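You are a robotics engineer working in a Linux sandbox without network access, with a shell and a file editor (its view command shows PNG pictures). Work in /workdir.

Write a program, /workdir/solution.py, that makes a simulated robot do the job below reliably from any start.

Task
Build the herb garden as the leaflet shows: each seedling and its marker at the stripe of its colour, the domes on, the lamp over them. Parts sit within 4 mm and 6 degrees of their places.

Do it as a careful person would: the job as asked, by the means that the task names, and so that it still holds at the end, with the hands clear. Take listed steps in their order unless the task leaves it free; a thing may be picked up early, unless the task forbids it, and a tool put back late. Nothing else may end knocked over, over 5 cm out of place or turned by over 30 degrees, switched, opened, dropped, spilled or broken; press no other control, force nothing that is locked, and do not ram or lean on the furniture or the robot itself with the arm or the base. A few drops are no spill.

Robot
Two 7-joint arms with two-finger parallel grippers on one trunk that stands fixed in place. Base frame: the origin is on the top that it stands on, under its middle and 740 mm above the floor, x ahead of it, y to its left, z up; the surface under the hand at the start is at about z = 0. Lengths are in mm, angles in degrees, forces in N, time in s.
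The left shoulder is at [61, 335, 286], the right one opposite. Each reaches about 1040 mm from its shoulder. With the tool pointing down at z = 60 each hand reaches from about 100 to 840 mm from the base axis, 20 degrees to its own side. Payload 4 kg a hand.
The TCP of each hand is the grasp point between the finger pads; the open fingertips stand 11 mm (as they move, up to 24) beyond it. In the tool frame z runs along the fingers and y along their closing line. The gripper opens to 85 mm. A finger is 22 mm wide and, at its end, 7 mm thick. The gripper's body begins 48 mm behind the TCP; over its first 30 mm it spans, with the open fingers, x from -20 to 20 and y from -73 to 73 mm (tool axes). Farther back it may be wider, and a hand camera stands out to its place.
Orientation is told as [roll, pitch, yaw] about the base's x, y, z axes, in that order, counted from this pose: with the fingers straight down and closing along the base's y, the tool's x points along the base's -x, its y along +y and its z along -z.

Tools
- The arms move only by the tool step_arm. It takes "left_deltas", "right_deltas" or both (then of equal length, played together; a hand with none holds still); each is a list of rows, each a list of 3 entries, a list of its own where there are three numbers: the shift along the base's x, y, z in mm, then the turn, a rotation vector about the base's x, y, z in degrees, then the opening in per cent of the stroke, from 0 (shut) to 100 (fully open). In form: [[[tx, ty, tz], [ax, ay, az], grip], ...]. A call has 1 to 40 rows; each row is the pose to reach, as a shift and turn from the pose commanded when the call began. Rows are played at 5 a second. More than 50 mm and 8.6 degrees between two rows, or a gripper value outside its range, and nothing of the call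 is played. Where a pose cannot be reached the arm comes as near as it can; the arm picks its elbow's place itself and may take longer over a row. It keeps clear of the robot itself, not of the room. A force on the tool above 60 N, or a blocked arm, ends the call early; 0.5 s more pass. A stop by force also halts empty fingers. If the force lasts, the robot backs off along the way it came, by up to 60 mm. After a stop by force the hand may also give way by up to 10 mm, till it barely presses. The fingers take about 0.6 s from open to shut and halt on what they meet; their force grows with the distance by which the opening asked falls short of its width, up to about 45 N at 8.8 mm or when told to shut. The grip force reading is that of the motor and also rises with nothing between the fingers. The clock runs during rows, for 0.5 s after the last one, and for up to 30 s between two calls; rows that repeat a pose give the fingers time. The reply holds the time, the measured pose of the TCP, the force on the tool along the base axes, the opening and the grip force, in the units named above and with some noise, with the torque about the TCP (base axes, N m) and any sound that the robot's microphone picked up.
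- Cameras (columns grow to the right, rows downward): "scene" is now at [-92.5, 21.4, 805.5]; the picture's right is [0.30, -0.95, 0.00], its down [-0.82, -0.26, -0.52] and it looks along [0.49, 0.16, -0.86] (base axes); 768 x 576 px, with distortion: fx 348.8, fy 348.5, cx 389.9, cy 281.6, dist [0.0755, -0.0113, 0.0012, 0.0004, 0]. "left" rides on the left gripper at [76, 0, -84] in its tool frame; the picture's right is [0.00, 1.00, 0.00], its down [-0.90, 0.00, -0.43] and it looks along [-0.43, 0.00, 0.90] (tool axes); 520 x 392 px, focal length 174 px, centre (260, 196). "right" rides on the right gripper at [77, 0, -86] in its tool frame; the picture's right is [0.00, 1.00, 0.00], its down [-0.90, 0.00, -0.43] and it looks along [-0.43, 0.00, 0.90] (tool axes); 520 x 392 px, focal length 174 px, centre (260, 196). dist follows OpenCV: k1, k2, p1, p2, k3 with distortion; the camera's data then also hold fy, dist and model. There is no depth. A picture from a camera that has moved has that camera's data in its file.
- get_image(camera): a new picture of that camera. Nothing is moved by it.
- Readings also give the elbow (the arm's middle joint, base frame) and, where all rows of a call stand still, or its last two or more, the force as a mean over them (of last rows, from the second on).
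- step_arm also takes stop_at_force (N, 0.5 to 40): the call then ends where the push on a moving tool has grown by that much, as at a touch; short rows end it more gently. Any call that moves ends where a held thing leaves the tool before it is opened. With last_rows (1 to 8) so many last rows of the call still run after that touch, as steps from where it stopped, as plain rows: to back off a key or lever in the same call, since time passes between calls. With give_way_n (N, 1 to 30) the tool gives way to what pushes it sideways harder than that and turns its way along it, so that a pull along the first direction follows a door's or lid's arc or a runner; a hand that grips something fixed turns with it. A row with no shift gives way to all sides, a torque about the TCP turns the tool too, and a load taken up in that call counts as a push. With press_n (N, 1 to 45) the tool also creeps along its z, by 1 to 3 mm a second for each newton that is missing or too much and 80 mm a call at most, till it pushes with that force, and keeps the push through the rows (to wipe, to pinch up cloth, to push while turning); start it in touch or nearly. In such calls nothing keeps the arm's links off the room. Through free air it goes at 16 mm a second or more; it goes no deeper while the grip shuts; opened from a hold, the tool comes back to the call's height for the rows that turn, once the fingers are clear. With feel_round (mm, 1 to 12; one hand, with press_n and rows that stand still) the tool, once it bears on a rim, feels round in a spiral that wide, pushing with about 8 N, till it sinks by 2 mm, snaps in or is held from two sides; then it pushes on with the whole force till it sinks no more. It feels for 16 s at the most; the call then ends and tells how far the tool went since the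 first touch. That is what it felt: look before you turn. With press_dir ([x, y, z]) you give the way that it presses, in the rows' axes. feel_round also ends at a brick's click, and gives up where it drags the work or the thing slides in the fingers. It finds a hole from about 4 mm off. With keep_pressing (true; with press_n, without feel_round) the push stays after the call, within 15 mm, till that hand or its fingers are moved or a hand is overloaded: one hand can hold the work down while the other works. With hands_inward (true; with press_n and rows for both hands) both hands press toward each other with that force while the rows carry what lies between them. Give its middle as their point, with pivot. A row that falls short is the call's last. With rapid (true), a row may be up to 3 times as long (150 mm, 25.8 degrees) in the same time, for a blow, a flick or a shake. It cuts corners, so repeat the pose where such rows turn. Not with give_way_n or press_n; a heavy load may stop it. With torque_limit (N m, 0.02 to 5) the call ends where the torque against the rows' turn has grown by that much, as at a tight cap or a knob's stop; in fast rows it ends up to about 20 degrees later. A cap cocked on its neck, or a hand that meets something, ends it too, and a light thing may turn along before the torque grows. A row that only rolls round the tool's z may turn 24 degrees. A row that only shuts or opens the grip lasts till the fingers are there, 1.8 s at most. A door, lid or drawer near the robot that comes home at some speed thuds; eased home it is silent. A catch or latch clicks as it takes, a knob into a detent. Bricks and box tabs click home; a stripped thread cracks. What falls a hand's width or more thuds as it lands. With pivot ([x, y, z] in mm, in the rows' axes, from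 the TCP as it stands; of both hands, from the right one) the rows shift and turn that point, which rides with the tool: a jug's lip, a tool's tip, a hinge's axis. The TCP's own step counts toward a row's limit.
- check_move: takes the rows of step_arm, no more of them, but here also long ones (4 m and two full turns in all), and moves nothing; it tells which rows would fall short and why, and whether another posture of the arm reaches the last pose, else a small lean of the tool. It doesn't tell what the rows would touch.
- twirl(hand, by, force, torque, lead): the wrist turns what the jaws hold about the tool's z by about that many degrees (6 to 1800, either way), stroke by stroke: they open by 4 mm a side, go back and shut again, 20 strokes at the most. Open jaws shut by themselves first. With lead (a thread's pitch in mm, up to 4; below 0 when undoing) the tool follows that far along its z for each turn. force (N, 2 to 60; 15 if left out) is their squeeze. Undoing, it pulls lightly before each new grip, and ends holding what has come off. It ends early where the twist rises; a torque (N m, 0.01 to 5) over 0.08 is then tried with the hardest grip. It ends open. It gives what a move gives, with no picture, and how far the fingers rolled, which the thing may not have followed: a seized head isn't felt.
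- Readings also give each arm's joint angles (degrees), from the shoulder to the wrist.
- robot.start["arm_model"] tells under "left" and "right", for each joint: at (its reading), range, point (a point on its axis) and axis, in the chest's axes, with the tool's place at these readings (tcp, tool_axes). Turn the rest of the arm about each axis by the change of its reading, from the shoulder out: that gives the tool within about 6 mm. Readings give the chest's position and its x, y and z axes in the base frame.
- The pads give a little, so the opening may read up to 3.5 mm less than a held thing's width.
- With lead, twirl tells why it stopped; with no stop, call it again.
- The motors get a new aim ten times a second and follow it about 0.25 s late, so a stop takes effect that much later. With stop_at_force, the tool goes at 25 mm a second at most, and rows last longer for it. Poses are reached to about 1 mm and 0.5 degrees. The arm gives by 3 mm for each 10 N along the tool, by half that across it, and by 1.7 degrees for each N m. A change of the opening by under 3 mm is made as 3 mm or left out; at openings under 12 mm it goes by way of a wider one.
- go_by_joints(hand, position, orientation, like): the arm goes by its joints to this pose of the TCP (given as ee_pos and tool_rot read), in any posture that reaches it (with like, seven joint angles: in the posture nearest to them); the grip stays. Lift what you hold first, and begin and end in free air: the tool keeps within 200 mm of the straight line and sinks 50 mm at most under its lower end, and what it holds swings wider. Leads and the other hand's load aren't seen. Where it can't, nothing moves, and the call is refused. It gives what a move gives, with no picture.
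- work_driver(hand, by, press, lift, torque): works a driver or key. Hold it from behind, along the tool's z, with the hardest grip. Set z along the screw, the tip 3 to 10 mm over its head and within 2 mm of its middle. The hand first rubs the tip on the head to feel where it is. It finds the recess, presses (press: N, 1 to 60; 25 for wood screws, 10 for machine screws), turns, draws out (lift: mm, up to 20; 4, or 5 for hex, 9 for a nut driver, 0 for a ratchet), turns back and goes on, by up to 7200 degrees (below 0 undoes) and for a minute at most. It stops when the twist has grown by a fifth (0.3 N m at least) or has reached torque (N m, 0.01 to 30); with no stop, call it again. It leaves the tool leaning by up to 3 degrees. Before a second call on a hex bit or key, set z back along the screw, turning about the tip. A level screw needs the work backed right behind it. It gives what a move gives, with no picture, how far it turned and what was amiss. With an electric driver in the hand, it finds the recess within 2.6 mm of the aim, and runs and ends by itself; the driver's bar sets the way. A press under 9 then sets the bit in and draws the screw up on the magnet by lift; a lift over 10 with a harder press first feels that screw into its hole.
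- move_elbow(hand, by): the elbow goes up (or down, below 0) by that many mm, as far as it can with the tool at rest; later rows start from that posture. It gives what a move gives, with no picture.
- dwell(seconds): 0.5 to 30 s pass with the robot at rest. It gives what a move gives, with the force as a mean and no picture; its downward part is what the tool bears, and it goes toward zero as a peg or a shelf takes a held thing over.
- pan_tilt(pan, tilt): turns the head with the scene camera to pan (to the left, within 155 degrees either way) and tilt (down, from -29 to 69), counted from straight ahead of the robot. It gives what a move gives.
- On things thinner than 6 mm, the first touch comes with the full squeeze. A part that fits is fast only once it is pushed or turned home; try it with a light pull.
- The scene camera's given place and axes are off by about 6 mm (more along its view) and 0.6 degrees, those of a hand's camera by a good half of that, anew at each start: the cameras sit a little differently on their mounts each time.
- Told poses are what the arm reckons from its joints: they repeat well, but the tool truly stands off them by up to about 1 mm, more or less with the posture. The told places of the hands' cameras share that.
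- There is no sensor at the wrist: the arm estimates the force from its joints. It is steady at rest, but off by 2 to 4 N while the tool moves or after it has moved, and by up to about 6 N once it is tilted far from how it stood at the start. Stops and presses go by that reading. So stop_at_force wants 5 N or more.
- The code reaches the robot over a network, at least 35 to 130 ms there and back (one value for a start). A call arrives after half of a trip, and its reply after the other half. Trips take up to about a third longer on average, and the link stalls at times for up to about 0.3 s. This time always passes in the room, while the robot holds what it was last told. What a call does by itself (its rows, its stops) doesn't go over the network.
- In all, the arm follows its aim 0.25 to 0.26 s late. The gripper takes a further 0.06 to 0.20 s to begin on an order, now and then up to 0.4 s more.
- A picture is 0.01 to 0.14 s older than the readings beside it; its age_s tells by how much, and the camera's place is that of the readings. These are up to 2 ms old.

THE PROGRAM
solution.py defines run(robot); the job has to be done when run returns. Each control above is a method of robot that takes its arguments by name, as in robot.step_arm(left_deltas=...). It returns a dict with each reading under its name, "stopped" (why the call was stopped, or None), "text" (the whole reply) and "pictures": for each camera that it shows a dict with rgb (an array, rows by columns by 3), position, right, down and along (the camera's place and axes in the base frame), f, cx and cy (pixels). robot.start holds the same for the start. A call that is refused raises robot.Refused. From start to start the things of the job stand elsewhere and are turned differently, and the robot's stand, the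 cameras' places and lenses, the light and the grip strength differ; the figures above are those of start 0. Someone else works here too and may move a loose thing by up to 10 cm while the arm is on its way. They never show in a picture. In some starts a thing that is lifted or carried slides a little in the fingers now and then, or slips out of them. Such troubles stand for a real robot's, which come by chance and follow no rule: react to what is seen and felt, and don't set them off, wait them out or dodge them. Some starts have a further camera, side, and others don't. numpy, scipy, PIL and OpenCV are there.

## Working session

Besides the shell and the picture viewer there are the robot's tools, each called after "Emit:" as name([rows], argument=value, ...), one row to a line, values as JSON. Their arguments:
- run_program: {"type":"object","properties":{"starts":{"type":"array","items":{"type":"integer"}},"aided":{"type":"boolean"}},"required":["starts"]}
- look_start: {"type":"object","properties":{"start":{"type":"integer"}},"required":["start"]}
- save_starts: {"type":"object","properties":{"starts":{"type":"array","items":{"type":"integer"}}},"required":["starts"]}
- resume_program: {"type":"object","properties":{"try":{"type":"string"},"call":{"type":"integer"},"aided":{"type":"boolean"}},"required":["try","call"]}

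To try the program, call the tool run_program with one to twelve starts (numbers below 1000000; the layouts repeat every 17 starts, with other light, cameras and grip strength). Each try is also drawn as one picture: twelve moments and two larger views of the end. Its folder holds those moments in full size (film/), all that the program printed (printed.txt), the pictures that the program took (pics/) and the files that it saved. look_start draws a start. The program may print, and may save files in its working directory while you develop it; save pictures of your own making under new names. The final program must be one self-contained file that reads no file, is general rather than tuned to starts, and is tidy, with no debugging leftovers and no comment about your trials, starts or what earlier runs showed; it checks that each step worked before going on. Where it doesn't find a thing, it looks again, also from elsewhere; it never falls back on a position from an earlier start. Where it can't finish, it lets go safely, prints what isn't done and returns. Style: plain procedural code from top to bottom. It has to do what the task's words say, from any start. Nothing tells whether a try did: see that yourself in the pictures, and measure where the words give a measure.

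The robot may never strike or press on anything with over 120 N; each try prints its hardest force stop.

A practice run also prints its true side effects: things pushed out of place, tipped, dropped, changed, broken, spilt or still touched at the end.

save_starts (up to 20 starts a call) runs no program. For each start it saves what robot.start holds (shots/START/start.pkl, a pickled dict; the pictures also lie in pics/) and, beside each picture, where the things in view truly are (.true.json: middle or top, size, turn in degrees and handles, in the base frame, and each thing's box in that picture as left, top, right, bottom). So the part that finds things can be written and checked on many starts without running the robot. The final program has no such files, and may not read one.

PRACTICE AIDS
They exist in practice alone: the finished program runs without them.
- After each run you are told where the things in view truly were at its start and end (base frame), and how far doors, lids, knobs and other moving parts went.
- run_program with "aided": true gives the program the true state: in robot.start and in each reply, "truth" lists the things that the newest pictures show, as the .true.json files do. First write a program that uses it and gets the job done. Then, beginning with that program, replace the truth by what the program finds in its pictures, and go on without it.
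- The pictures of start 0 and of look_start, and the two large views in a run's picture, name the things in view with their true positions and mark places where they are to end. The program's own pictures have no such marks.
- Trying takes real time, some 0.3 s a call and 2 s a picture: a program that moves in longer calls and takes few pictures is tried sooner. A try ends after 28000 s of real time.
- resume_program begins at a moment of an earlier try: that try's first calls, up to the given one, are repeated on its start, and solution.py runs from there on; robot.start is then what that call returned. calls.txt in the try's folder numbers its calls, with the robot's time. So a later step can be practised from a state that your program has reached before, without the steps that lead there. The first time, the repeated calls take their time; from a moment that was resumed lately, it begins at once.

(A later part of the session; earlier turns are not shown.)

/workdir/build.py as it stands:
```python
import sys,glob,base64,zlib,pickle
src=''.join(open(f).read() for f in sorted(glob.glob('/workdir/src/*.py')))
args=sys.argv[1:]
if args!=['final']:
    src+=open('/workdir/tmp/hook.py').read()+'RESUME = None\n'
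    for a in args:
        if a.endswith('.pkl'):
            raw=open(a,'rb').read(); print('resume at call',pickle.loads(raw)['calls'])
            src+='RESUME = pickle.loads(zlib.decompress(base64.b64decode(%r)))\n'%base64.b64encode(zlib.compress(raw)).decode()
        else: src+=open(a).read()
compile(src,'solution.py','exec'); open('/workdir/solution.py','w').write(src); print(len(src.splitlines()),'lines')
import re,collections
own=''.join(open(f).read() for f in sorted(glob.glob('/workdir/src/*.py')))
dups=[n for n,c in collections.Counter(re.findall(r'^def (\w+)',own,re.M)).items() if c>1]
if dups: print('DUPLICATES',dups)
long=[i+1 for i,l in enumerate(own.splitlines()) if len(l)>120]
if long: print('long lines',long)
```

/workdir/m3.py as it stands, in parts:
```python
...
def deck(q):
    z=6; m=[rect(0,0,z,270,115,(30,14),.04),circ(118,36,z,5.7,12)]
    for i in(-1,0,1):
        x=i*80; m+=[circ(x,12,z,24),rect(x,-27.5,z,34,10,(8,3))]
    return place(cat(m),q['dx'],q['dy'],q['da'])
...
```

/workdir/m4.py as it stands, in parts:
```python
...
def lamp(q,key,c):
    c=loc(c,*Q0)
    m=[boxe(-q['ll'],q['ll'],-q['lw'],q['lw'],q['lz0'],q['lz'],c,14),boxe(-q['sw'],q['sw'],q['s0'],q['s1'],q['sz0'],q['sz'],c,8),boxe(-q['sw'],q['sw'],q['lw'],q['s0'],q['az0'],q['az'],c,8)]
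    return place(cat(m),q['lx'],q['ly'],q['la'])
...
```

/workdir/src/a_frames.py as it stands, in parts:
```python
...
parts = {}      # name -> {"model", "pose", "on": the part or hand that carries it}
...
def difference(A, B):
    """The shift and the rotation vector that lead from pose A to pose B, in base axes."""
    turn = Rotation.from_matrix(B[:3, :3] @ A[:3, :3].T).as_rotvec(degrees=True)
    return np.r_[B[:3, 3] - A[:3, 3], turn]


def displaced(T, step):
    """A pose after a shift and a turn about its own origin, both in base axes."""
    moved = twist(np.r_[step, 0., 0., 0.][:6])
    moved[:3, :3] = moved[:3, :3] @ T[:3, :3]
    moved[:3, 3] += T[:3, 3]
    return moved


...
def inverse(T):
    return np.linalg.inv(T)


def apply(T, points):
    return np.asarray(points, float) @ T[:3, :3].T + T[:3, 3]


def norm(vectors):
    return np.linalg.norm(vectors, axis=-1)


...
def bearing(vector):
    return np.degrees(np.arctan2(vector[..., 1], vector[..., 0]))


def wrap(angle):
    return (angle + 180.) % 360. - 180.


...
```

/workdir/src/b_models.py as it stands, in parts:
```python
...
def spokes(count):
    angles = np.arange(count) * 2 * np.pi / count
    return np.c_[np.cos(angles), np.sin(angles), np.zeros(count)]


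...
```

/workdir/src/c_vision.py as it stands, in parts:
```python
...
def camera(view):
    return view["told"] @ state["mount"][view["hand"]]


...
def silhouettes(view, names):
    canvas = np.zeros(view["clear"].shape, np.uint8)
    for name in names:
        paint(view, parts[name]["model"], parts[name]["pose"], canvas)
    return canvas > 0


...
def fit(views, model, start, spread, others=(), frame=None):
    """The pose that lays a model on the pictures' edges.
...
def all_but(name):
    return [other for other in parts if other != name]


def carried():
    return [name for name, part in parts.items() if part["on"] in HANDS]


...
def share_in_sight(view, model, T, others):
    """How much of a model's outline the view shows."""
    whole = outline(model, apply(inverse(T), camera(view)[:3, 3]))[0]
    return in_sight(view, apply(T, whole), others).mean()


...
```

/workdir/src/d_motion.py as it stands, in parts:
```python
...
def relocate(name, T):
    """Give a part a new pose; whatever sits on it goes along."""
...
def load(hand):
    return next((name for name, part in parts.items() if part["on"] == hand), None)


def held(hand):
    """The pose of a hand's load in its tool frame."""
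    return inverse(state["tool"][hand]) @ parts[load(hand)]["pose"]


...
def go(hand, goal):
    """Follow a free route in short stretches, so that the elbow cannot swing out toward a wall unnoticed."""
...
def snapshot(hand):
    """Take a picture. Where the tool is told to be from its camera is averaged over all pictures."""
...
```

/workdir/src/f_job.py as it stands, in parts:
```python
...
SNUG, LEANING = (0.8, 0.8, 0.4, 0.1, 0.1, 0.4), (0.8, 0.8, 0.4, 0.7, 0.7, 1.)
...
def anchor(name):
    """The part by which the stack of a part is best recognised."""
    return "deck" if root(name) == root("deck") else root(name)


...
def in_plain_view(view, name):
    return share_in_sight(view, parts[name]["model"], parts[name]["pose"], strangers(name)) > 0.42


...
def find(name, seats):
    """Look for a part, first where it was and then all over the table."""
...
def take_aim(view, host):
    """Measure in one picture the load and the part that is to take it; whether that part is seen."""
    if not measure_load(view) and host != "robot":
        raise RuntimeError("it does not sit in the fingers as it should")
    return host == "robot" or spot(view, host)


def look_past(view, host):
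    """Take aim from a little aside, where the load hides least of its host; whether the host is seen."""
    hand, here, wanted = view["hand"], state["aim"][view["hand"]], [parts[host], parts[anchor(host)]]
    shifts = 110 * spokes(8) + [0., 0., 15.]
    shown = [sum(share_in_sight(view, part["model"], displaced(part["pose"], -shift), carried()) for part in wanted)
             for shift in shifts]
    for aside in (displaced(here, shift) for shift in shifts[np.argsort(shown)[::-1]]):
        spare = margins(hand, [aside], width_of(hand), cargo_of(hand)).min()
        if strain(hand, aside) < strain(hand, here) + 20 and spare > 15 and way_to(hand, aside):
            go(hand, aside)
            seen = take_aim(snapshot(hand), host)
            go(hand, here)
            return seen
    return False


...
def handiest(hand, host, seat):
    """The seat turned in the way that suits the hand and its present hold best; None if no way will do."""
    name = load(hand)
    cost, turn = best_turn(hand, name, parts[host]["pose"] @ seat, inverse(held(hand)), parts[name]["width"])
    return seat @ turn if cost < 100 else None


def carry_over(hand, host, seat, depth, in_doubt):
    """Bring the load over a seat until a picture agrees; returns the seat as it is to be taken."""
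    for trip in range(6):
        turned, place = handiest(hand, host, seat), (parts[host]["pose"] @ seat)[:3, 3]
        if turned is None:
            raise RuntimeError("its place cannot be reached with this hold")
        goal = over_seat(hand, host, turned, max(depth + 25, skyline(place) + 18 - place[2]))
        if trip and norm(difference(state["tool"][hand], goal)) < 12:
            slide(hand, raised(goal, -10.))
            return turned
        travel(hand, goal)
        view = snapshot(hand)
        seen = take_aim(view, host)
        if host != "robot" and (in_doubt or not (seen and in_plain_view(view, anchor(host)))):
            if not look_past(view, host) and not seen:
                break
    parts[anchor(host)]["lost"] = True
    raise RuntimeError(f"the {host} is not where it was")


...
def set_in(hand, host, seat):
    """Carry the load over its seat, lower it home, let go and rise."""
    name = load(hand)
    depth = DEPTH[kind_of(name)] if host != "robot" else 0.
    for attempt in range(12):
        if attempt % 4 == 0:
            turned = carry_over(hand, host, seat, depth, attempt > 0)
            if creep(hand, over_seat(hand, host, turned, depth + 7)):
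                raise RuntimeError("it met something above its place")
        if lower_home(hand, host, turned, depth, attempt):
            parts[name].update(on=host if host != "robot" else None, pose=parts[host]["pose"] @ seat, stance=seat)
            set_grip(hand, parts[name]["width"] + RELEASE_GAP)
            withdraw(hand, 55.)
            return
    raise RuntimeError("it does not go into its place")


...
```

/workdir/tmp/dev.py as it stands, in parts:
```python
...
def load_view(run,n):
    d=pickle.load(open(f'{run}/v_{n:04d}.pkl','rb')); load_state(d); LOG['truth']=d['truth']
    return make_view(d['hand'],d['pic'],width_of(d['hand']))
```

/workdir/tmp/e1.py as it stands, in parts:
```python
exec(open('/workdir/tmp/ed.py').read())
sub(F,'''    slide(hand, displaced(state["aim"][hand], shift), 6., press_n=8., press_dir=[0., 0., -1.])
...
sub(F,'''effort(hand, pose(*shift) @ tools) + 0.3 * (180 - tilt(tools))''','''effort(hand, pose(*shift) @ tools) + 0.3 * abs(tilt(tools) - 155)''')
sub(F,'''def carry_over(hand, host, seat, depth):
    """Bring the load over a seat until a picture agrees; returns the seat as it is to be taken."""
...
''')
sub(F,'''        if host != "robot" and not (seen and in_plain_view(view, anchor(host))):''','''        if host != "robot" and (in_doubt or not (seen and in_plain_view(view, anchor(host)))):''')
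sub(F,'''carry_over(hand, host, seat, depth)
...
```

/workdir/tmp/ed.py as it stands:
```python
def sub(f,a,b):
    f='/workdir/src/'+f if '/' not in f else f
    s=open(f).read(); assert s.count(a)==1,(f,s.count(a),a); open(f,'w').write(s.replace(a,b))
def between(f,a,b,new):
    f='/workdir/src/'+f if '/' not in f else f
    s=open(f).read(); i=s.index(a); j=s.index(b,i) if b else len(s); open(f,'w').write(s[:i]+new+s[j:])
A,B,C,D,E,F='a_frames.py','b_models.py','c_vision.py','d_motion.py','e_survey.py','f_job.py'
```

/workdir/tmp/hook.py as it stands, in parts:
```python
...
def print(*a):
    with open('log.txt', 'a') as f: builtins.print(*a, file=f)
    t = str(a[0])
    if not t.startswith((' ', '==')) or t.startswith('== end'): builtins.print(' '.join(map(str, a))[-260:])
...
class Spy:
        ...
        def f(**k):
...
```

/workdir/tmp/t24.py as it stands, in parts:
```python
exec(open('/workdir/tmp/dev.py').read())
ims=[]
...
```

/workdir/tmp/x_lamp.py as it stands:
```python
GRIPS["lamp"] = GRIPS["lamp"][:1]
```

```bash
cd /workdir; for d in 021_start47 021_start53 021_start54 022_start47 024_start133; do echo $d; awk '/^== lamp call/{f=1} /^== inspect/{f=0} f' runs/$d/log.txt | grep -v "step r\|rec rack\|rec lamp" | awk '/grasp/{print} /picture/{p=$1} /held/{h=$0} /rec deck/{dk=$0} /rec post/{print p, h, dk, $0} /stopped/{s=$6" "$7" "$8" "$9" "$10" "$11} /depth 0/{print s, $0} /aside/{print}' | sed 's/  */ /g; s/sp0.8//g; s/rec //g' | cut -c1-230; done
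```

```text
021_start47
 grasp lamp c1 left [-26, 468, 28, 24, 0, 0] at [0, 62, 28] 0.2s
#341 held lamp [1.0, 1.0, 1.0] d[-0.4, 0.1, -0.2, -0.0, 0.2, 0.0] deck sp3.0 m1.00 s1.00 n62 d[0.4, 0.6, 0.2, 0.0, -0.0, 0.0] post  m0.93 s1.00 n26 d[-0.2, -0.2, -0.0, -0.0, -0.3, -0.0]
#344 held lamp [1.0, 1.0, 1.0] d[-0.4, 0.1, -0.2, 0.0, 0.2, -0.0] deck sp3.0 m1.00 s1.00 n87 d[-0.3, 0.0, 0.2, 0.0, -0.0, -0.2] post  m0.97 s1.00 n26 d[-0.0, 0.1, -0.0, -0.1, -0.1, 0.0]
[355.6, 88.6, 237.5] [-0.1, 0.3, 173.7] depth 0 [ 0.2 -0.1 19.6 0.1 0.1 0.2] True
#348 held lamp [1.0, 1.0, 1.0] d[-0.4, 0.0, -0.2, 0.0, 0.3, -0.0] deck sp3.0 m1.00 s1.00 n77 d[0.1, -0.0, 0.3, 0.0, -0.0, 0.2] post  m0.95 s1.00 n26 d[-0.1, -0.0, -0.0, 0.0, -0.2, 0.0]
[355.0, 88.7, 237.2] [0.5, 0.9, 173.8] depth 0 [ 0.5 -0.4 18.7 -0.5 -0.2 0.1] True
#352 held lamp [0.99, 0.99, 0.99] d[-0.4, 0.0, -0.2, 0.0, 0.3, -0.0] deck sp3.0 m1.00 s1.00 n72 d[0.1, -0.0, 0.2, 0.0, -0.0, -0.2] post  m0.98 s1.00 n25 d[0.1, 0.2, 0.0, 0.0, 0.1, 0.0]
[355.0, 88.4, 238.2] [-0.2, 0.7, 173.2] depth 0 [ 0.6 0.2 19.9 0.2 -0.2 -0.3] True
#356 held lamp [1.0, 1.0, 1.0] d[-0.3, 0.1, -0.2, 0.0, 0.3, -0.0] deck sp3.0 m0.99 s0.99 n86 d[-0.2, -0.1, 0.3, 0.0, -0.0, 0.2] post  m1.00 s1.00 n26 d[0.0, -0.2, 0.0, 0.0, 0.1, -0.0]
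[356.1, 88.5, 237.3] [0.1, 0.2, 173.8] depth 0 [ 0.1 0.3 19.4 -0.1 0.2 0.1] True
#360 held lamp [1.0, 1.0, 1.0] d[-0.4, 0.1, -0.2, 0.0, 0.2, 0.0] deck sp3.0 m1.00 s1.00 n74 d[0.1, -0.1, 0.3, 0.0, -0.0, -0.2] post  m1.00 s1.00 n26 d[0.0, 0.1, 0.0, -0.0, 0.0, 0.0]
[355.5, 89.0, 237.5] [0.1, 0.2, 173.8] depth 0 [-0.1 -0.8 19.6 -0.1 0.2 0.2] True
#364 held lamp [1.0, 1.0, 1.0] d[-0.5, 0.1, -0.1, 0.0, 0.2, 0.0] deck sp3.0 m1.00 s1.00 n61 d[0.6, -0.1, 0.3, 0.0, -0.0, 0.0] post  m0.98 s1.00 n26 d[-0.0, -0.1, -0.0, -0.0, -0.0, -0.0]
[355.5, 87.5, 237.4] [-0.2, 0.7, 173.3] depth 0 [ 0.4 0.6 18.9 0.2 -0.3 -0.3] True
#368 held lamp [1.0, 1.0, 1.0] d[-0.4, 0.1, -0.1, 0.0, 0.3, 0.0] deck sp3.0 m1.00 s1.00 n97 d[-0.7, 0.3, 0.4, 0.0, -0.0, 0.0] post  m1.00 s1.00 n24 d[0.1, -0.0, 0.0, 0.0, 0.1, 0.2]
[357.3, 87.9, 218.2] [0.0, 0.3, 173.8] depth 0 [-0. -0.9 -0.1 -0. -0.1 0. ] True
#373 held lamp [1.0, 1.0, 1.0] d[-0.4, 0.1, -0.1, 0.0, 0.3, 0.0] deck sp3.0 m0.99 s0.99 n85 d[0.5, -0.2, 0.1, 0.0, -0.0, -0.1] post  m0.94 s1.00 n15 d[-0.1, 0.1, -0.0, 0.0, -0.2, 0.0]
021_start53
 grasp lamp c4 left [-28, 498, 26, -61, 0, 0] at [-32, 0, 27] 0.6s
#337 held lamp [0.99, 0.97, 0.5] d[-0.5, 1.2, 0.0, 0.1, 0.1, -0.3] deck sp3.0 m0.72 s0.72 n30 d[4.7, 0.4, -0.3, -0.0, 0.0, -0.9] post  m0.96 s0.96 n34 d[-0.4, -0.2, 0.0, 0.4, -0.8, 0.3]
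#340 held lamp [1.0, 1.0, 0.45] d[-0.6, 1.2, -0.1, 0.1, 0.0, -0.3] deck sp3.0 m0.81 s0.81 n39 d[1.5, 3.4, -0.4, -0.0, 0.0, 1.0] post  m0.63 s0.63 n27 d[0.2, -1.0, -0.0, 0.2, -0.2, 0.1]
[228.0, 151.9, 237.3] [-0.7, 0.9, 168.1] depth 0 [ 0.8 -1. 19. -0.1 -0. -0.1] True
#344 held lamp [1.0, 1.0, 0.76] d[-0.6, 1.2, -0.8, 0.1, -0.3, -0.2] deck sp3.0 m0.59 s0.90 n63 d[0.0, 0.3, -0.3, 0.0, 0.0, -0.1] post  m0.65 s0.65 n27 d[0.0, -0.5, -0.0, 0.0, -0.2, 0.1]
[226.5, 152.5, 236.7] [-0.6, 1.3, 168.5] depth 0 [ 0.2 -0.4 18.6 -0.2 0.2 0.2] True
#348 held lamp [0.99, 0.99, 0.45] d[-0.6, 1.2, -0.9, 0.1, -0.4, -0.2] deck sp3.0 m0.76 s0.91 n62 d[0.0, -0.4, -0.0, -0.0, 0.0, 0.1] post  m0.84 s0.84 n27 d[-0.2, -0.1, -0.0, -0.1, -0.3, 0.2]
[224.6, 153.4, 236.7] [-0.8, 1.8, 168.5] depth 0 [-0.2 0.3 18.2 -0.1 0. -0.1] True
#352 held lamp [0.93, 0.73, 0.63] d[-0.7, 1.1, -1.3, 0.1, -0.6, -0.2] deck sp3.0 m0.55 s0.89 n60 d[-0.0, 0.1, -0.1, -0.0, 0.0, 0.0] post  m0.84 s0.84 n35 d[-0.3, -0.4, -0.0, 0.3, -0.6, 0.3]
[221.8, 150.3, 217.1] [-1.2, 2.6, 168.9] depth 0 [ 0.6 -0.6 -1.5 -0.1 0. -0.1] True
#357 held lamp [0.93, 0.73, 0.63] d[-0.7, 1.1, -1.3, 0.1, -0.6, -0.2] deck sp3.0 m0.79 s0.79 n186 d[-5.5, -4.2, -0.0, -0.0, 0.0, -0.1] post  m0.92 s0.92 n20 d[-0.4, 1.3, -0.0, -1.6, -0.4, -0.2]
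#359 held lamp [0.93, 0.73, 0.63] d[-0.7, 1.1, -1.3, 0.1, -0.6, -0.2] deck sp3.0 m0.97 s0.97 n95 d[-0.1, 0.2, 0.2, 0.0, -0.0, 0.1] post  m0.00 s0.00 n0 d[0.0, 0.0, 0.0, 0.0, 0.0, 0.0]
#361 held lamp [0.93, 0.73, 0.63] d[-0.7, 1.1, -1.3, 0.1, -0.6, -0.2] deck sp3.0 m0.95 s0.95 n227 d[-0.7, -0.6, -0.1, -0.0, 0.0, -0.0] post  m0.00 s0.00 n0 d[0.0, 0.0, 0.0, 0.0, 0.0, 0.0]
021_start54
 grasp lamp c6 right [12, 428, 27, -105, 0, 0] at [32, 0, 27] 0.9s
#332 held lamp [0.88, 0.77, 0.91] d[-0.4, -0.9, -0.4, -0.1, 0.7, -0.1] deck sp3.0 m0.88 s0.88 n44 d[4.6, -0.6, 0.2, -0.0, 0.0, 1.7] post  m0.55 s0.55 n34 d[-0.9, 1.3, -0.0, -0.9, -0.6, -0.1]
#335 held lamp [0.8, 0.84, 0.95] d[-0.4, 0.1, 0.0, -0.1, 0.8, -0.2] deck sp3.0 m0.85 s0.85 n55 d[1.3, 0.2, -0.1, -0.0, 0.0, 0.7] post  m0.41 s0.41 n36 d[-0.9, 1.0, -0.0, -0.0, -0.2, -0.1]
 depth 0 [-0.1 0.8 -1.4 -0.1 0.4 0. ] True
#340 held lamp [0.8, 0.84, 0.95] d[-0.4, 0.1, 0.0, -0.1, 0.8, -0.2] deck sp3.0 m0.63 s0.63 n186 d[-2.4, -0.3, 0.7, -0.0, 0.0, -1.2] post  m0.53 s0.53 n26 d[0.0, -0.0, -0.0, 0.8, 0.7, -0.0]
#342 held lamp [0.8, 0.84, 0.95] d[-0.4, 0.1, 0.0, -0.1, 0.8, -0.2] deck sp3.0 m0.96 s0.98 n230 d[-2.8, 0.2, 0.0, 0.0, 0.0, -0.9] post  m0.00 s0.00 n0 d[0.0, 0.0, 0.0, 0.0, 0.0, 0.0]
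#344 held lamp [0.8, 0.84, 0.95] d[-0.4, 0.1, 0.0, -0.1, 0.8, -0.2] deck sp3.0 m1.00 s1.00 n38 d[-0.8, 0.8, 0.0, -0.0, 0.0, -0.1] post  m0.00 s0.00 n0 d[0.0, 0.0, 0.0, 0.0, 0.0, 0.0]
 grasp lamp c12 right [30, 242, 218, 127, -4, 0] at [0, 62, 28] 1.3s
#354 held lamp [0.99, 0.97, 0.97] d[0.5, -0.2, -1.2, -0.0, -0.1, 0.0] deck sp3.0 m1.00 s1.00 n90 d[0.2, -0.4, 0.0, -0.0, 0.0, 0.3] post  m1.00 s1.00 n29 d[0.4, -0.0, -0.0, 0.3, 0.6, -0.0]
#357 held lamp [0.9, 0.97, 0.94] d[0.2, -0.1, -1.2, -0.0, -0.3, 0.0] deck sp3.0 m1.00 s1.00 n97 d[0.8, 0.2, 0.3, -0.0, 0.1, 0.0] post  m1.00 s1.00 n28 d[0.1, 0.0, -0.0, 0.2, 0.1, -0.0]
 depth 0 [ 0.4 0.4 20. 0.1 0.1 0.1] True
#361 held lamp [0.87, 1.0, 0.97] d[0.3, -0.1, -1.2, 0.0, -0.2, -0.0] deck sp3.0 m1.00 s1.00 n61 d[-0.6, 0.2, 0.2, -0.0, 0.0, -0.1] post  m1.00 s1.00 n27 d[0.0, -0.1, -0.0, 0.0, 0.1, 0.0]
 depth 0 [ 0.3 0.2 20.1 0.1 0.1 0. ] True
#365 held lamp [0.9, 1.0, 1.0] d[0.2, -0.1, -1.2, 0.0, -0.3, -0.0] deck sp3.0 m1.00 s1.00 n62 d[-0.3, 0.0, 0.2, -0.0, 0.0, -0.0] post  m1.00 s1.00 n27 d[0.1, -0.0, -0.0, -0.0, 0.1, -0.0]
 depth 0 [ 0.2 0.1 0.6 0. -0. 0.2] True
#370 held lamp [0.9, 1.0, 1.0] d[0.2, -0.1, -1.2, 0.0, -0.3, -0.0] deck sp3.0 m0.96 s0.96 n139 d[0.5, -0.2, -0.2, 0.0, 0.0, 0.2] post  m1.00 s1.00 n16 d[0.3, -0.0, -0.0, 0.0, 0.4, -0.0]
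#372 held lamp [0.9, 1.0, 1.0] d[0.2, -0.1, -1.2, 0.0, -0.3, -0.0] deck sp3.0 m0.93 s0.96 n206 d[-0.5, -0.5, -0.0, 0.0, -0.0, -0.2] post  m0.00 s0.78 n11 d[-0.2, -0.0, 0.0, -0.0, -0.0, 0.0]
022_start47
 grasp lamp c1 left [-26, 470, 28, 24, 0, 0] at [0, 62, 28] 0.5s
#341 held lamp [1.0, 1.0, 1.0] d[-0.0, 0.1, -0.0, 0.0, 0.1, -0.0] deck  m0.97 s0.97 n63 d[0.1, 0.9, 0.0, 0.0, -0.0, -0.0] post  m1.00 s1.00 n28 d[-0.2, -0.2, -0.0, 0.0, -0.4, -0.0]
#344 held lamp [1.0, 1.0, 1.0] d[-0.1, 0.1, 0.1, 0.0, 0.1, -0.0] deck  m1.00 s1.00 n89 d[-0.3, -0.0, 0.1, 0.0, -0.0, 0.1] post  m0.99 s0.99 n26 d[-0.0, -0.2, -0.0, 0.0, 0.0, -0.0]
[355.3, 88.2, 237.8] [-0.1, 0.4, 173.3] depth 0 [ 0.1 -0.3 19.6 0. -0.1 -0.2] True
#348 held lamp [0.98, 0.98, 0.98] d[-0.0, 0.1, 0.0, 0.0, 0.2, -0.0] deck  m1.00 s1.00 n61 d[0.1, 0.0, 0.0, 0.0, -0.0, -0.1] post  m0.99 s0.99 n26 d[-0.0, 0.1, -0.0, -0.0, -0.1, 0.0]
[355.3, 88.9, 237.9] [0.0, 0.2, 173.6] depth 0 [ 0.1 -0.1 20.1 -0.1 0.1 0.2] True
#352 held lamp [0.99, 0.98, 0.99] d[-0.1, 0.1, 0.0, 0.0, 0.2, -0.0] deck  m1.00 s1.00 n77 d[-0.1, 0.1, 0.0, 0.0, -0.0, 0.1] post  m1.00 s1.00 n26 d[-0.1, -0.3, -0.0, -0.1, 0.0, -0.0]
[354.2, 88.9, 237.9] [-0.1, 0.2, 173.6] depth 0 [-0.3 -0.1 20.1 0.1 0.1 0.1] True
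#356 held lamp [0.99, 0.99, 0.99] d[-0.1, 0.1, 0.1, 0.0, 0.1, -0.0] deck  m1.00 s1.00 n61 d[0.4, -0.2, 0.1, -0.0, -0.0, -0.1] post  m0.99 s0.99 n26 d[-0.0, -0.1, -0.0, -0.0, -0.0, -0.0]
[356.1, 88.2, 217.8] [0.0, 0.5, 173.2] depth 0 [ 0.2 0.3 -0.4 0. -0.1 -0.2] True
#361 held lamp [0.99, 0.99, 0.99] d[-0.1, 0.1, 0.1, 0.0, 0.1, -0.0] deck  m0.97 s0.97 n121 d[-0.4, 0.1, 0.0, 0.0, 0.0, 0.1] post  m0.99 s0.99 n15 d[-0.1, -0.1, -0.0, 0.0, -0.2, -0.0]
024_start133
 grasp lamp c3 right [39, 460, 28, 49, 0, 0] at [-32, 0, 27] w32+16 0.6s
#510 held lamp [0.9, 0.91, 0.95] d[-0.0, 0.3, 0.0, -0.0, 0.3, -0.1] deck  m0.89 s0.89 n64 d[-0.4, 0.1, -0.0, -0.0, 0.0, 0.3] post  m0.90 s0.90 n34 d[-0.1, -0.1, 0.0, 0.1, 0.1, -0.0]
 aside from [ 290. -101. 263.]
 grasp lamp c44 left [-72, 505, 28, 54, 38, 2] at [0, 55, 30] w25+8 4.0s
#544 held lamp [0.7, 0.84, 0.81] d[-1.8, -0.1, -2.7, 0.0, 2.0, -0.0] deck  m0.96 s0.96 n49 d[1.3, -0.4, 0.4, -0.0, -0.0, -0.2] post  m0.00 s0.95 n10 d[0.0, -0.0, -0.0, 0.0, 0.0, 0.0]
 aside from [ 346. -133. 265.]
#546 held lamp [0.77, 0.75, 0.58] d[-2.1, 0.1, -2.3, -0.1, 1.8, 0.1] deck  m1.00 s1.00 n47 d[0.1, 0.4, 0.0, 0.0, -0.0, 0.1] post  m0.00 s0.82 n12 d[0.2, 0.0, -0.0, -0.1, 0.2, -0.0]
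 aside seen True
#550 held lamp [0.75, 0.76, 0.44] d[-1.7, -0.3, -3.1, 0.3, 2.0, -0.2] deck  m1.00 s1.00 n31 d[-0.1, -0.2, 0.2, -0.0, -0.0, -0.0] post  m0.00 s0.95 n7 d[0.1, -0.1, -0.0, 0.1, 0.1, 0.0]
[346.5, -133.2, 240.3] [-0.1, -32.2, 0.9] depth 0 [-0.4 -1.2 21.3 -0.5 -0.1 0.2] True
#554 held lamp [0.82, 0.71, 0.48] d[-1.7, -0.3, -3.1, 0.2, 2.1, -0.2] deck  m1.00 s1.00 n32 d[0.0, 0.1, 0.3, 0.0, -0.0, -0.0] post  m0.00 s0.97 n9 d[0.1, -0.1, -0.0, -0.1, 0.1, 0.0]
[347.9, -132.2, 240.3] [0.1, -32.4, 0.3] depth 0 [ 1. 0.3 21.1 -0.3 -0.2 -0.2] True
#558 held lamp [0.86, 0.71, 0.66] d[-1.6, -0.3, -3.1, 0.2, 2.0, -0.2] deck  m0.97 s0.97 n31 d[-0.0, -0.1, 0.2, 0.0, -0.0, -0.0] post  m0.00 s0.96 n9 d[0.1, -0.1, -0.0, 0.0, 0.1, 0.0]
[346.0, -132.7, 240.1] [0.8, -32.3, 0.4] depth 0 [-0.4 -0.2 21. 0.3 -0.1 0.2] True
#562 held lamp [0.78, 0.72, 0.53] d[-1.9, -0.0, -2.7, 0.0, 2.0, -0.0] deck  m1.00 s1.00 n31 d[0.2, 0.0, 0.2, 0.0, -0.0, -0.1] post  m0.00 s0.79 n9 d[0.1, -0.1, -0.0, 0.0, 0.1, 0.0]
[348.1, -133.8, 240.2] [0.1, -32.0, 0.5] depth 0 [ 0.6 -0.6 21.2 -0. 0.2 -0. ] True
#567 held lamp [0.83, 0.85, 0.77] d[-1.8, -0.1, -2.9, 0.1, 2.0, -0.1] deck  m1.00 s1.00 n42 d[0.3, -0.2, 0.3, -0.0, -0.0, -0.0] post  m0.00 s0.90 n12 d[0.1, 0.1, -0.0, -0.1, 0.1, -0.0]
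 aside from [ 346. -132. 264.]
#569 held lamp [0.81, 0.81, 0.74] d[-1.7, -0.2, -3.1, 0.2, 2.0, -0.2] deck  m1.00 s1.00 n38 d[-0.5, 0.6, -0.0, 0.0, 0.0, -0.0] post  m0.65 s0.65 n16 d[0.2, -0.0, -0.0, 0.0, 0.2, -0.0]
 aside seen True
#573 held lamp [0.69, 0.81, 0.63] d[-2.0, -0.0, -2.5, 0.0, 1.8, -0.0] deck  m1.00 s1.00 n33 d[0.3, -0.5, 0.2, -0.0, -0.0, 0.1] post  m0.00 s0.97 n9 d[0.1, 0.1, -0.0, -0.0, 0.1, -0.0]
[347.7, -132.5, 240.2] [0.0, -32.0, 0.5] depth 0 [ 0.5 -0.7 20.9 -0.1 -0.2 -0.2] True
#577 held lamp [0.78, 0.67, 0.59] d[-1.8, -0.2, -3.1, 0.2, 2.1, -0.2] deck  m1.00 s1.00 n32 d[-0.0, 0.2, 0.3, 0.0, -0.0, -0.1] post  m0.00 s0.96 n7 d[0.1, 0.2, -0.0, -0.1, 0.1, -0.0]
[347.4, -133.9, 240.1] [0.6, -32.2, 0.2] depth 0 [ 0.3 -0.1 20.9 0.1 -0.1 0. ] True
#581 held lamp [0.82, 0.75, 0.0] d[-1.8, -0.1, -3.0, 0.1, 2.0, -0.1] deck  m1.00 s1.00 n32 d[-0.1, 0.0, 0.2, -0.0, -0.0, 0.1] post  m0.00 s0.97 n9 d[0.0, 0.0, -0.0, 0.0, 0.0, -0.0]
[347.9, -132.6, 240.2] [0.2, -31.9, 0.4] depth 0 [-1.1 -0.3 21.3 -0.1 0.1 -0.1] True
#585 held lamp [0.83, 0.74, 0.49] d[-1.7, -0.3, -3.2, 0.2, 2.2, -0.2] deck  m1.00 s1.00 n33 d[0.0, 0.2, 0.2, 0.0, -0.0, -0.1] post  m0.00 s0.96 n9 d[-0.0, 0.1, 0.0, -0.1, -0.0, -0.0]
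[347.7, -131.3, 240.3] [0.4, -32.1, 0.3] depth 0 [ 1.1 0.4 21.3 -0. 0. 0. ] True
#590 held lamp [0.71, 0.81, 0.89] d[-4.5, -0.0, 1.3, 0.0, -2.9, -0.0] SLID deck  m0.97 s0.97 n40 d[0.0, -0.4, 0.3, -0.0, -0.0, 0.1] post  m0.83 s0.83 n17 d[0.0, -0.0, -0.0, -0.3, 0.0, 0.0]
 aside from [ 347. -132. 263.]
#592 held lamp [0.68, 0.69, 0.77] d[0.3, -0.2, -0.8, 0.2, 0.6, -0.1] deck  m1.00 s1.00 n39 d[-0.2, 0.6, -0.0, 0.0, 0.0, -0.0] post  m0.64 s0.64 n20 d[-0.0, -0.3, -0.0, 0.2, -0.0, -0.0]
 aside seen True
#596 held lamp [0.69, 0.66, 0.95] d[4.8, 0.0, -8.3, -0.0, 1.5, 0.0] SLID deck  m1.00 s1.00 n20 d[0.1, -0.4, 0.3, -0.0, -0.0, -0.1] post  m0.00 s0.00 n0 d[0.0, 0.0, 0.0, 0.0, 0.0, 0.0]
[354.1, -134.5, 240.5] [-0.1, -28.9, 0.7] depth 0 [ 0.6 -0.3 26.9 -0.2 -0.3 0.1] True
#600 held lamp [0.61, 0.8, 0.59] d[-4.4, -0.0, 8.1, 0.0, 2.0, -0.0] SLID deck  m1.00 s1.00 n44 d[0.2, 0.0, 0.3, 0.0, -0.0, -0.0] post  m0.00 s0.79 n10 d[0.0, 0.3, -0.0, -0.1, 0.0, -0.1]
[345.2, -131.9, 240.7] [0.1, -30.5, 0.6] depth 0 [ 0. -0.6 20.6 -0.1 0.1 0.1] True
#604 held lamp [0.84, 0.91, 0.58] d[0.6, -0.3, -0.8, 0.3, 1.7, -0.2] deck  m1.00 s1.00 n34 d[-0.2, 0.1, 0.3, 0.0, -0.0, 0.0] post  m0.00 s0.76 n9 d[0.0, 0.2, -0.0, -0.1, 0.0, -0.0]
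[342.6, -133.3, 240.1] [0.4, -32.6, -0.2] depth 0 [ 0.1 0.6 18.5 -0.1 -0.4 -0.5] True
#608 held lamp [0.73, 0.45, 0.6] d[0.2, -0.1, -0.4, 0.1, 0.3, -0.1] deck  m1.00 s1.00 n29 d[-0.1, -0.1, 0.2, -0.0, -0.0, -0.0] post  m0.00 s0.80 n11 d[-0.0, 0.3, -0.0, -0.3, -0.0, -0.0]
[346.3, -134.0, 240.4] [0.1, -31.0, 0.5] depth 0 [ 0.1 -0.6 20.3 -0.2 -0.1 0. ] True
[440.0, -409.7, 30.1] [-0.2, -32.7, -90.2] depth 0 [ 0.3 -0.7 2.2 -0.4 0.1 -0.2] True
```

```bash
cd /workdir; sed -n 1,224p src/c_vision.py; cat tmp/dev.py
```

```text
# ---------------------------------------------------------------- pictures

ROWS = 300          # farther down, a hand's picture shows only the gripper
HAIR = np.array([0.5, 0.5])


def classify(image):
    """Masks of the materials, from each pixel's colour relative to the table's."""
    logs = np.log(cv2.GaussianBlur(image, (0, 0), 0.7) + 6)
    tints = np.stack([logs[..., 0] - logs[..., 1], logs[..., 2] - logs[..., 1], logs.mean(2)], -1)
    red, blue = tints[::2, ::2, 0], tints[::2, ::2, 1]
    brown = (red > 0.17) & (red < 0.44) & (abs(blue + 0.75 * red) < 0.12)
    table = np.median(tints[::2, ::2][brown], 0) if brown.sum() > 500 else np.array([0.3, -0.22, 4.5])
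    a, b, light = np.moveaxis(tints - table, -1, 0)
    c = b + 0.75 * a
    return {"table": (a > -0.17) & (a < 0.12) & (c > -0.11) & (c < 0.14) & (light < 0.65) & (light > -1.),
            "wood": (a > -0.18) & (a < 0.15) & (c < -0.11) & (b > -0.58) & (b < -0.06),
            "clay": (a > 0.12) & (b < -0.3 * a), "orange": (a > 0.06) & (b < -0.11),
            "red": (a > 0.2) & (b > -0.3 * a), "purple": (b > 0.32) & (a > -0.2),
            "yellow": (b < -0.5) & (a > -0.25) & (a < 0.1), "green": (a < -0.3) & (b > -0.13) & (b < 0.11),
            "white": (a > -0.42) & (a < -0.14) & (b > 0.08) & (light > 0.45),
            "clear": (a > -0.45) & (a < -0.19) & (b > 0.09) & (b < 0.32) & (light > -0.1)}


def told_camera(picture):
    T = np.eye(4)
    T[:3] = np.array([picture["right"], picture["down"], picture["along"], picture["position"]]).T
    return T


def make_view(hand, picture, width):
    image = picture["rgb"][:ROWS].astype(np.float32)
    told = told_camera(picture)
    view = dict(hand=hand, image=image, told=told, f=picture["f"], tool=told @ state["tool_in_camera"][hand],
                centre=np.array([picture["cx"], picture["cy"]]) - HAIR, masks=classify(image))
    fingers = np.zeros(image.shape[:2], np.uint8)
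    for span in sum(finger_spans(width), []):
        fill(fingers, project(view, apply(view["tool"], list(itertools.product(*span)))), 1)
    view["clear"] = cv2.dilate(fingers, disc(2 if state["calibrated"] else 8)) == 0
    return view


def camera(view):
    return view["told"] @ state["mount"][view["hand"]]


def project(view, points):
    C = camera(view)
    local = (points - C[:3, 3]) @ C[:3, :3]
    return local[:, :2] / np.maximum(local[:, 2:], 5.) * view["f"] + view["centre"]


def rays_of(view, pixels):
    return unit(np.c_[(pixels - view["centre"]) / view["f"], np.ones(len(pixels))]) @ camera(view)[:3, :3].T


def on_level(view, rays, z):
    """Where rays from the camera meet the level z."""
    eye = camera(view)[:3, 3]
    return eye + rays * (z - eye[2]) / np.minimum(rays[:, 2:], -0.05)


def lookup(mask, pixels):
    """A mask's values at these pixels; false outside the picture."""
    u, v = np.round(pixels).astype(int).T
    inside = (u >= 2) & (v >= 2) & (u < mask.shape[1] - 2) & (v < mask.shape[0] - 2)
    return inside & mask[v * inside, u * inside]


def disc(radius):
    return cv2.getStructuringElement(cv2.MORPH_ELLIPSE, (2 * radius + 1, 2 * radius + 1))


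def fill(canvas, pixels, value):
    hull = cv2.convexHull(np.round(np.clip(pixels, -3000, 3000) * 8).astype(np.int32))
    cv2.fillConvexPoly(canvas, hull, int(value), shift=3)


def paint(view, model, T, canvas, corner=(0, 0), scale=1.):
    """Draw each piece's number, counted from 1, the nearest last."""
    eye = apply(inverse(T), camera(view)[:3, 3])
    order = sorted(range(len(model)), key=lambda i: ("planes" not in model[i], -norm(model[i]["middle"] - eye)))
    for i in order:
        if "planes" in model[i] or (model[i]["colour"] and eye[2] > model[i]["middle"][2]):
            fill(canvas, (project(view, apply(T, model[i]["corners"])) + HAIR) / scale - HAIR - corner, i + 1)
    return canvas


def silhouettes(view, names):
    canvas = np.zeros(view["clear"].shape, np.uint8)
    for name in names:
        paint(view, parts[name]["model"], parts[name]["pose"], canvas)
    return canvas > 0


def explained(view, names):
    """The pixels that show these parts in their own colours."""
    own = [silhouettes(view, [name]) & view["masks"].get(parts[name]["model"][0]["colour"], True) for name in names]
    return np.any(own, axis=0)


# ---------------------------------------------------------------- fitting a model to edges

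def outline(model, eye):
    """Points and directions of the edges that face an eye given in the model's frame."""
    rows = np.vstack([piece["edges"] for piece in model if piece["edges"] is not None])
    points, along, a, b, rounding = rows[:, :3], rows[:, 3:6], rows[:, 6:9], rows[:, 9:12], rows[:, 12:]
    sight = unit(eye - points)
    front_a, front_b = (sight * a).sum(1) > 0, (sight * b).sum(1) > 0
    shown = np.where(rounding[:, 0] > 0, front_a != front_b, front_a | front_b)
    out = unit(np.cross(along, sight))
    out *= np.sign((out * (a + b)).sum(1))[:, None]
    points, along = [(points + out * rounding)[shown]], [along[shown]]
    for piece in model:
        if "profile" not in piece or piece["edges"] is None:
            continue
        offset = eye - piece["foot"]
        for (r0, z0), (r1, z1) in zip(piece["profile"], piece["profile"][1:]):
            cosine = (r0 + (r1 - r0) * (offset[2] - z0) / (z1 - z0)) / max(norm(offset[:2]), 1e-6)
            for angle in np.arctan2(offset[1], offset[0]) + np.array([-1, 1]) * np.arccos(np.clip(cosine, -1, 1)):
                if abs(cosine) < 1:
                    ends = [piece["foot"] + [r * np.cos(angle), r * np.sin(angle), z] for r, z in ((r0, z0), (r1, z1))]
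                    points.append(stations(*ends))
                    along.append(np.tile(unit(ends[1] - ends[0]), (len(points[-1]), 1)))
    return np.vstack(points), np.vstack(along)


def depths(points, eye, model, T, shrink=0.):
    """How far the rays from an eye through these points run before they enter a solid of a model."""
    back = inverse(T)
    sights, eye, nearest = unit(points - eye) @ T[:3, :3], apply(back, eye), np.full(len(points), np.inf)
    for piece in solids(model):
        near = np.flatnonzero(norm(np.cross(sights, piece["middle"] - eye)) < piece["radius"] + 2)
        if len(near):
            normals, offsets = piece["planes"][:, :3], piece["planes"][:, 3] + shrink
            rates = sights[near] @ normals.T
            crossing = -(normals @ eye + offsets) / np.where(abs(rates) < 1e-9, 1e-9, rates)
            enters = np.where(rates <= -1e-9, crossing, 0.).max(1)
            leaves = np.where(rates > -1e-9, crossing, np.inf).min(1)
            nearest[near] = np.minimum(nearest[near], np.where(enters < leaves, enters, np.inf))
    return nearest


def in_sight(view, points, others):
    """Which points are in the picture and hidden neither by the fingers nor by these parts."""
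    C = camera(view)
    shown = lookup(view["clear"], project(view, points)) & ((points - C[:3, 3]) @ C[:3, 2] > 25)
    for name in others:
        part, left = parts[name], points[shown]
        shrink = -1.5 if part["on"] in HANDS else 0.3
        shown[shown] = depths(left, C[:3, 3], part["model"], part["pose"], shrink) > norm(left - C[:3, 3])
    return shown


def visible_edges(view, model, T, others):
    """The model's edge points that the view should show, and their directions, in the model's frame."""
    eye = camera(view)[:3, 3]
    points, along = outline(model, apply(inverse(T), eye))
    world = apply(T, points)
    keep = in_sight(view, world, others) & (depths(world, eye, model, T, 0.4) > norm(world - eye))
    return points[keep], along[keep]


def probe(view, model, T, others, reach):
    """For each visible edge point: its pixel, its normal there and the contrast along that normal."""
    points, along = visible_edges(view, model, T, others)
    if len(points) < 8:
        return None
    world, C = apply(T, points), camera(view)
    pixels = project(view, world)
    tangents = project(view, apply(T, points + along * 0.1)) - pixels
    weights = np.minimum(norm(tangents) * 20, 1.)
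    tangents = unit(tangents)
    normals = tangents[:, ::-1] * [1, -1]
    local = (world - C[:3, 3]) @ C[:3, :3]
    slopes = np.c_[normals, -(normals * local[:, :2]).sum(1) / local[:, 2]] * view["f"] / local[:, 2:] @ C[:3, :3].T
    steps = np.arange(-reach - 1, reach + 1.1, 0.5)
    colours = 0.
    for side in (-1, 0, 1):
        grid = ((pixels + side * tangents)[:, None] + normals[:, None] * steps[:, None]).astype(np.float32)
        colours += cv2.remap(view["image"], grid, None, cv2.INTER_CUBIC, borderMode=cv2.BORDER_REPLICATE) / 3
    colours = colours @ model[0].get("channels", np.eye(3))
    return dict(points=points, world=world, pixels=pixels, normals=normals, slopes=slopes, weights=weights,
                contrast=norm(colours[:, 2:] - colours[:, :-2]))


def probe_all(views, model, T, others, reach):
    """The probes of several views as one; its contrast is sampled every half pixel."""
    probes = [edges for edges in (probe(view, model, T, others, reach) for view in views) if edges]
    return {key: np.concatenate([edges[key] for edges in probes]) for key in probes[0]} if probes else None


def jacobian(edges, F):
    """How far each edge point moves along its normal, in pixels, for a twist in frame F."""
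    turning = np.cross(edges["world"] - F[:3, 3], edges["slopes"]) * np.pi / 180
    return np.c_[edges["slopes"] @ F[:3, :3], turning @ F[:3, :3]]


def nearest_edges(edges, reach):
    """The offset of the best contrast peak near each point, and how much it counts."""
    contrast = edges["contrast"]
    steps = (np.arange(contrast.shape[1]) - contrast.shape[1] // 2) / 2
    left, mid, right = contrast[:, :-2], contrast[:, 1:-1], contrast[:, 2:]
    merit = np.sqrt(mid) * (mid >= left) * (mid > right) * np.exp(-(steps[1:-1] / reach) ** 2)
    rows, best = np.arange(len(merit)), merit.argmax(1)
    a, b, c = left[rows, best], mid[rows, best], right[rows, best]
    offsets = steps[best + 1] + 0.25 * np.clip((a - c) / np.minimum(a - 2 * b + c, -1e-6), -1, 1)
    return offsets, (merit.max(1) > 0) * b ** 4 / (b ** 4 + 9. ** 4)


def best_jump(edges, J, spread):
    """Of many twists within the spread, the one that lays the most points on edges."""
    strength = ndimage.gaussian_filter1d(edges["contrast"] ** 2 / (edges["contrast"] ** 2 + 25. ** 2), 1., axis=1)
    some = np.arange(0, len(J), 1 + len(J) // 300)
    draws, best = np.random.default_rng(0).normal(size=(900, 6)), np.zeros(6)
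    draws[0] = 0
    for scale in (1., 0.35):
        tried = best + draws * scale
        index = np.clip(np.round(2 * (tried * spread) @ J[some].T) + strength.shape[1] // 2, 0, strength.shape[1] - 1)
        merit = strength[some, index.astype(int)] @ edges["weights"][some] / edges["weights"][some].sum()
        best = tried[np.argmax(merit - 0.004 * (tried ** 2).sum(1))]
    return best * spread


import sys,glob,pickle,time; sys.path[:0]=['/workdir','/workdir/tmp']
exec(''.join(open(f).read() for f in sorted(glob.glob('/workdir/src/*.py'))))
exec(open('/workdir/tmp/hook.py').read()); RESUME=None; del print
from truth import *
from mont import mont
def overlay(view,sc=1.7,names=None):
    im=cv2.resize(view['image'][:,:,::-1].astype(np.uint8),None,fx=sc,fy=sc,interpolation=cv2.INTER_CUBIC)
    for n in (parts if names is None else names):
        p=parts[n]; P,_=visible_edges(view,p['model'],p['pose'],all_but(n))
        for u in project(view,apply(p['pose'],P)): cv2.circle(im,(int((u[0]+.5)*sc),int((u[1]+.5)*sc)),0 if sc<2.5 else 1,(0,255,0),-1)
    return im
def load_view(run,n):
    d=pickle.load(open(f'{run}/v_{n:04d}.pkl','rb')); load_state(d); LOG['truth']=d['truth']
    return make_view(d['hand'],d['pic'],width_of(d['hand']))
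```

```bash
cd /workdir; grep -n "def share_in_sight" -A10 src/c_vision.py; cat > tmp/t40.py <<'EOF'
exec(open('/workdir/tmp/dev.py').read())
import re
for run in sorted(glob.glob('runs/02[1-7]_*')):
    try: L=open(run+'/log.txt').read()
    except: continue
    i=L.find('== lamp call')
    if i<0: continue
    m=list(re.finditer(r'#(\d+) picture \w+\n    held lamp[^\n]*\n(    rec deck[^\n]*\n)+    rec post',L[i:]))
    if len(m)<2: continue
    try: view=load_view(run,int(m[1][1]))
    except Exception as e: print(run,e); continue
    hand=view['hand']
    shifts = 110 * spokes(8) + [0., 0., 15.]
    post=parts['post']; deck=parts['deck']
    a=[share_in_sight(view, post["model"], displaced(post["pose"], -s), carried()) for s in shifts]
    b=[share_in_sight(view, deck["model"], displaced(deck["pose"], -s), carried()) for s in shifts]
    eye=camera(view)[:3,3]; P=post['pose'][:3,3]
    ang=[wrap(bearing(eye+s-P)-bearing(eye-P)) for s in shifts]
    k=np.argmax(np.add(a,b)); k2=np.argmax(np.array(a)*abs(np.sin(np.radians(ang))))
    print(run[5:], inverse(held(hand))[:2,3].round(), 'front %.2f'%share_in_sight(view, post["model"],post['pose'],carried()), 'dist %.0f'%norm((eye-P)[:2]), 'best %.2f %.2f ang %.0f'%(a[k],b[k],ang[k]), '| %.2f %.2f ang %.0f'%(a[k2],b[k2],ang[k2]))
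EOF
python3 tmp/t40.py
```

```text
455:def share_in_sight(view, model, T, others):
456-    """How much of a model's outline the view shows."""
457-    whole = outline(model, apply(inverse(T), camera(view)[:3, 3]))[0]
458-    return in_sight(view, apply(T, whole), others).mean()
459-
460-
461-def evidence(views, model, T):
462-    """How strongly the views, taken together, speak for a model at this pose, and where they see it."""
463-    total, sightings = 0., []
464-    for view in views:
465-        if share_in_sight(view, model, T, parts) > 0.6:
021_start46 [32. -0.] front 0.58 dist 126 best 1.00 0.64 ang -30 | 1.00 0.58 ang -49
021_start47 [-0. 62.] front 0.81 dist 75 best 1.00 1.00 ang 103 | 1.00 1.00 ang -83
021_start48 [-32.  -0.] front 0.53 dist 123 best 1.00 0.56 ang 27 | 1.00 0.52 ang 48
021_start49 [-33.  -1.] front 0.75 dist 121 best 1.00 0.68 ang 30 | 1.00 0.57 ang 50
021_start52 [32.  0.] front 0.51 dist 77 best 1.00 0.41 ang 29 | 0.97 0.20 ang 58
021_start53 [-33.  -1.] front 0.54 dist 119 best 1.00 0.60 ang 35 | 1.00 0.50 ang 55
021_start54 [33. -1.] front 0.62 dist 125 best 1.00 0.59 ang -40 | 1.00 0.41 ang -58
021_start55 [32. -1.] front 0.56 dist 124 best 1.00 0.58 ang -28 | 1.00 0.54 ang -48
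021_start56 [35. -0.] front 0.51 dist 145 best 1.00 0.65 ang -31 | 1.00 0.47 ang -46
021_start57 [-32.  -0.] front 0.47 dist 124 best 1.00 0.52 ang 47 | 1.00 0.52 ang 47
022_start47 [-0. 62.] front 0.81 dist 75 best 1.00 1.00 ang 104 | 1.00 1.00 ang -82
022_start51 [32. -0.] front 1.00 dist 198 best 0.92 1.00 ang -12 | 1.00 0.65 ang -34
022_start53 [-32.  -1.] front 1.00 dist 123 best 1.00 0.98 ang -13 | 1.00 0.59 ang 63
022_start58 [32. -0.] front 1.00 dist 181 best 1.00 1.00 ang 1 | 1.00 0.62 ang -37
022_start59 [-32.   0.] front 1.00 dist 200 best 0.94 1.00 ang 11 | 1.00 0.76 ang 33
022_start60 [33. -1.] front 1.00 dist 172 best 0.76 0.83 ang 23 | 1.00 0.07 ang 34
022_start61 [32.  0.] front 1.00 dist 204 best 1.00 0.97 ang -10 | 1.00 0.89 ang -33
022_start65 [-32.  -0.] front 1.00 dist 145 best 1.00 0.96 ang -14 | 1.00 0.58 ang 48
023_start104 [32. -0.] front 0.33 dist 86 best 1.00 1.00 ang -51 | 1.00 1.00 ang -51
024_start119 [32. -0.] front 1.00 dist 176 best 1.00 0.80 ang 36 | 1.00 0.80 ang 36
024_start120 [-32.  -0.] front 1.00 dist 157 best 0.83 0.74 ang 8 | 0.68 0.00 ang 39
024_start124 [-35.  -0.] front 1.00 dist 221 best 1.00 1.00 ang 11 | 1.00 0.67 ang 30
024_start128 [32. -0.] front 0.56 dist 68 best 1.00 1.00 ang -27 | 1.00 0.93 ang -57
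024_start130 [35. -1.] front 0.46 dist 107 best 1.00 1.00 ang 35 | 1.00 1.00 ang 59
024_start133 [-0. 55.] front 0.31 dist 112 best 0.12 0.72 ang -24 | 0.75 0.00 ang 65
026_start137 [-33.   0.] front 1.00 dist 193 best 1.00 0.94 ang -2 | 1.00 0.64 ang 35
026_start140 [32.  0.] front 1.00 dist 203 best 1.00 1.00 ang -11 | 1.00 0.76 ang -33
026_start142 [-32.  -0.] front 1.00 dist 202 best 1.00 1.00 ang 11 | 1.00 0.87 ang 33
026_start144 [-33.  -0.] front 1.00 dist 204 best 1.00 1.00 ang 11 | 1.00 0.75 ang 33
027_start136 [32. -0.] front 1.00 dist 179 best 1.00 0.68 ang 35 | 1.00 0.68 ang 35
027_start138 [ 0. 64.] front 0.81 dist 78 best 1.00 1.00 ang 96 | 1.00 1.00 ang 96
027_start141 [34.  0.] front 1.00 dist 206 best 1.00 1.00 ang 1 | 1.00 0.53 ang -32
027_start143 [32. -0.] front 1.00 dist 183 best 1.00 0.97 ang 1 | 1.00 0.63 ang -37
027_start145 [32. -0.] front 0.44 dist 74 best 1.00 1.00 ang -27 | 1.00 0.94 ang -55
027_start147 [32. -0.] front 0.42 dist 74 best 1.00 1.00 ang -27 | 1.00 0.94 ang -56
027_start150 [-32.  -0.] front 1.00 dist 206 best 1.00 1.00 ang 11 | 1.00 0.79 ang 32
```

```bash
cd /workdir; cat > tmp/e2.py <<'EOF'
exec(open('/workdir/tmp/ed.py').read())
sub(F,'def carry_over(hand, host, seat, depth, in_doubt):','def carry_over(hand, host, seat, depth):')
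sub(F,'''(in_doubt or not (seen and in_plain_view(view, anchor(host)))):''','''not (seen and in_plain_view(view, anchor(host))):''')
sub(F,'depth, attempt > 0)','depth)')
sub(F,'''    for aside in (displaced(here, shift) for shift in shifts[np.argsort(shown)[::-1]]):
''','''    first = dict(view, clear=view["clear"] & ~silhouettes(view, carried()))
    for aside in (displaced(here, shift) for shift in shifts[np.argsort(shown)[::-1]]):
''')
sub(F,'''            seen = take_aim(snapshot(hand), host)
            go(hand, here)
''','''            second = snapshot(hand)
            seen = take_aim(second, host)
            if host == "post":      # it has play in its socket, and only both views together tell how it leans
                found = fit([first, second], parts[host]["model"], parts[host]["pose"], LEANING, all_but(host))
                relocate(host, found["pose"] if found["support"] > 0.5 else parts[host]["pose"])
            go(hand, here)
''')
sub(F,'''    name = load(hand)
    take_aim(snapshot(hand), host)
''','''    name, view = load(hand), snapshot(hand)
    take_aim(view, host)
    if host == "post" and share_in_sight(view, parts[host]["model"], parts[host]["pose"], carried()) < 0.95:
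        look_past(view, host)
''')
EOF
python3 tmp/e2.py; cat >> tmp/x_lamp.py <<'EOF'
def look_past(view, host, f=look_past):
    a = parts[host]['pose']; r = f(view, host); print('    post moved', difference(a, parts[host]['pose']).round(1), 'top', apply(parts[host]['pose'], [0, 0, 190.]).round(1)); return r
EOF
python3 build.py tmp/x_lamp.py runs/027_start138/s_lamp.pkl
```

```text
resume at call 960
2234 lines
long lines [301, 669, 841, 1050, 1615, 2010]
```

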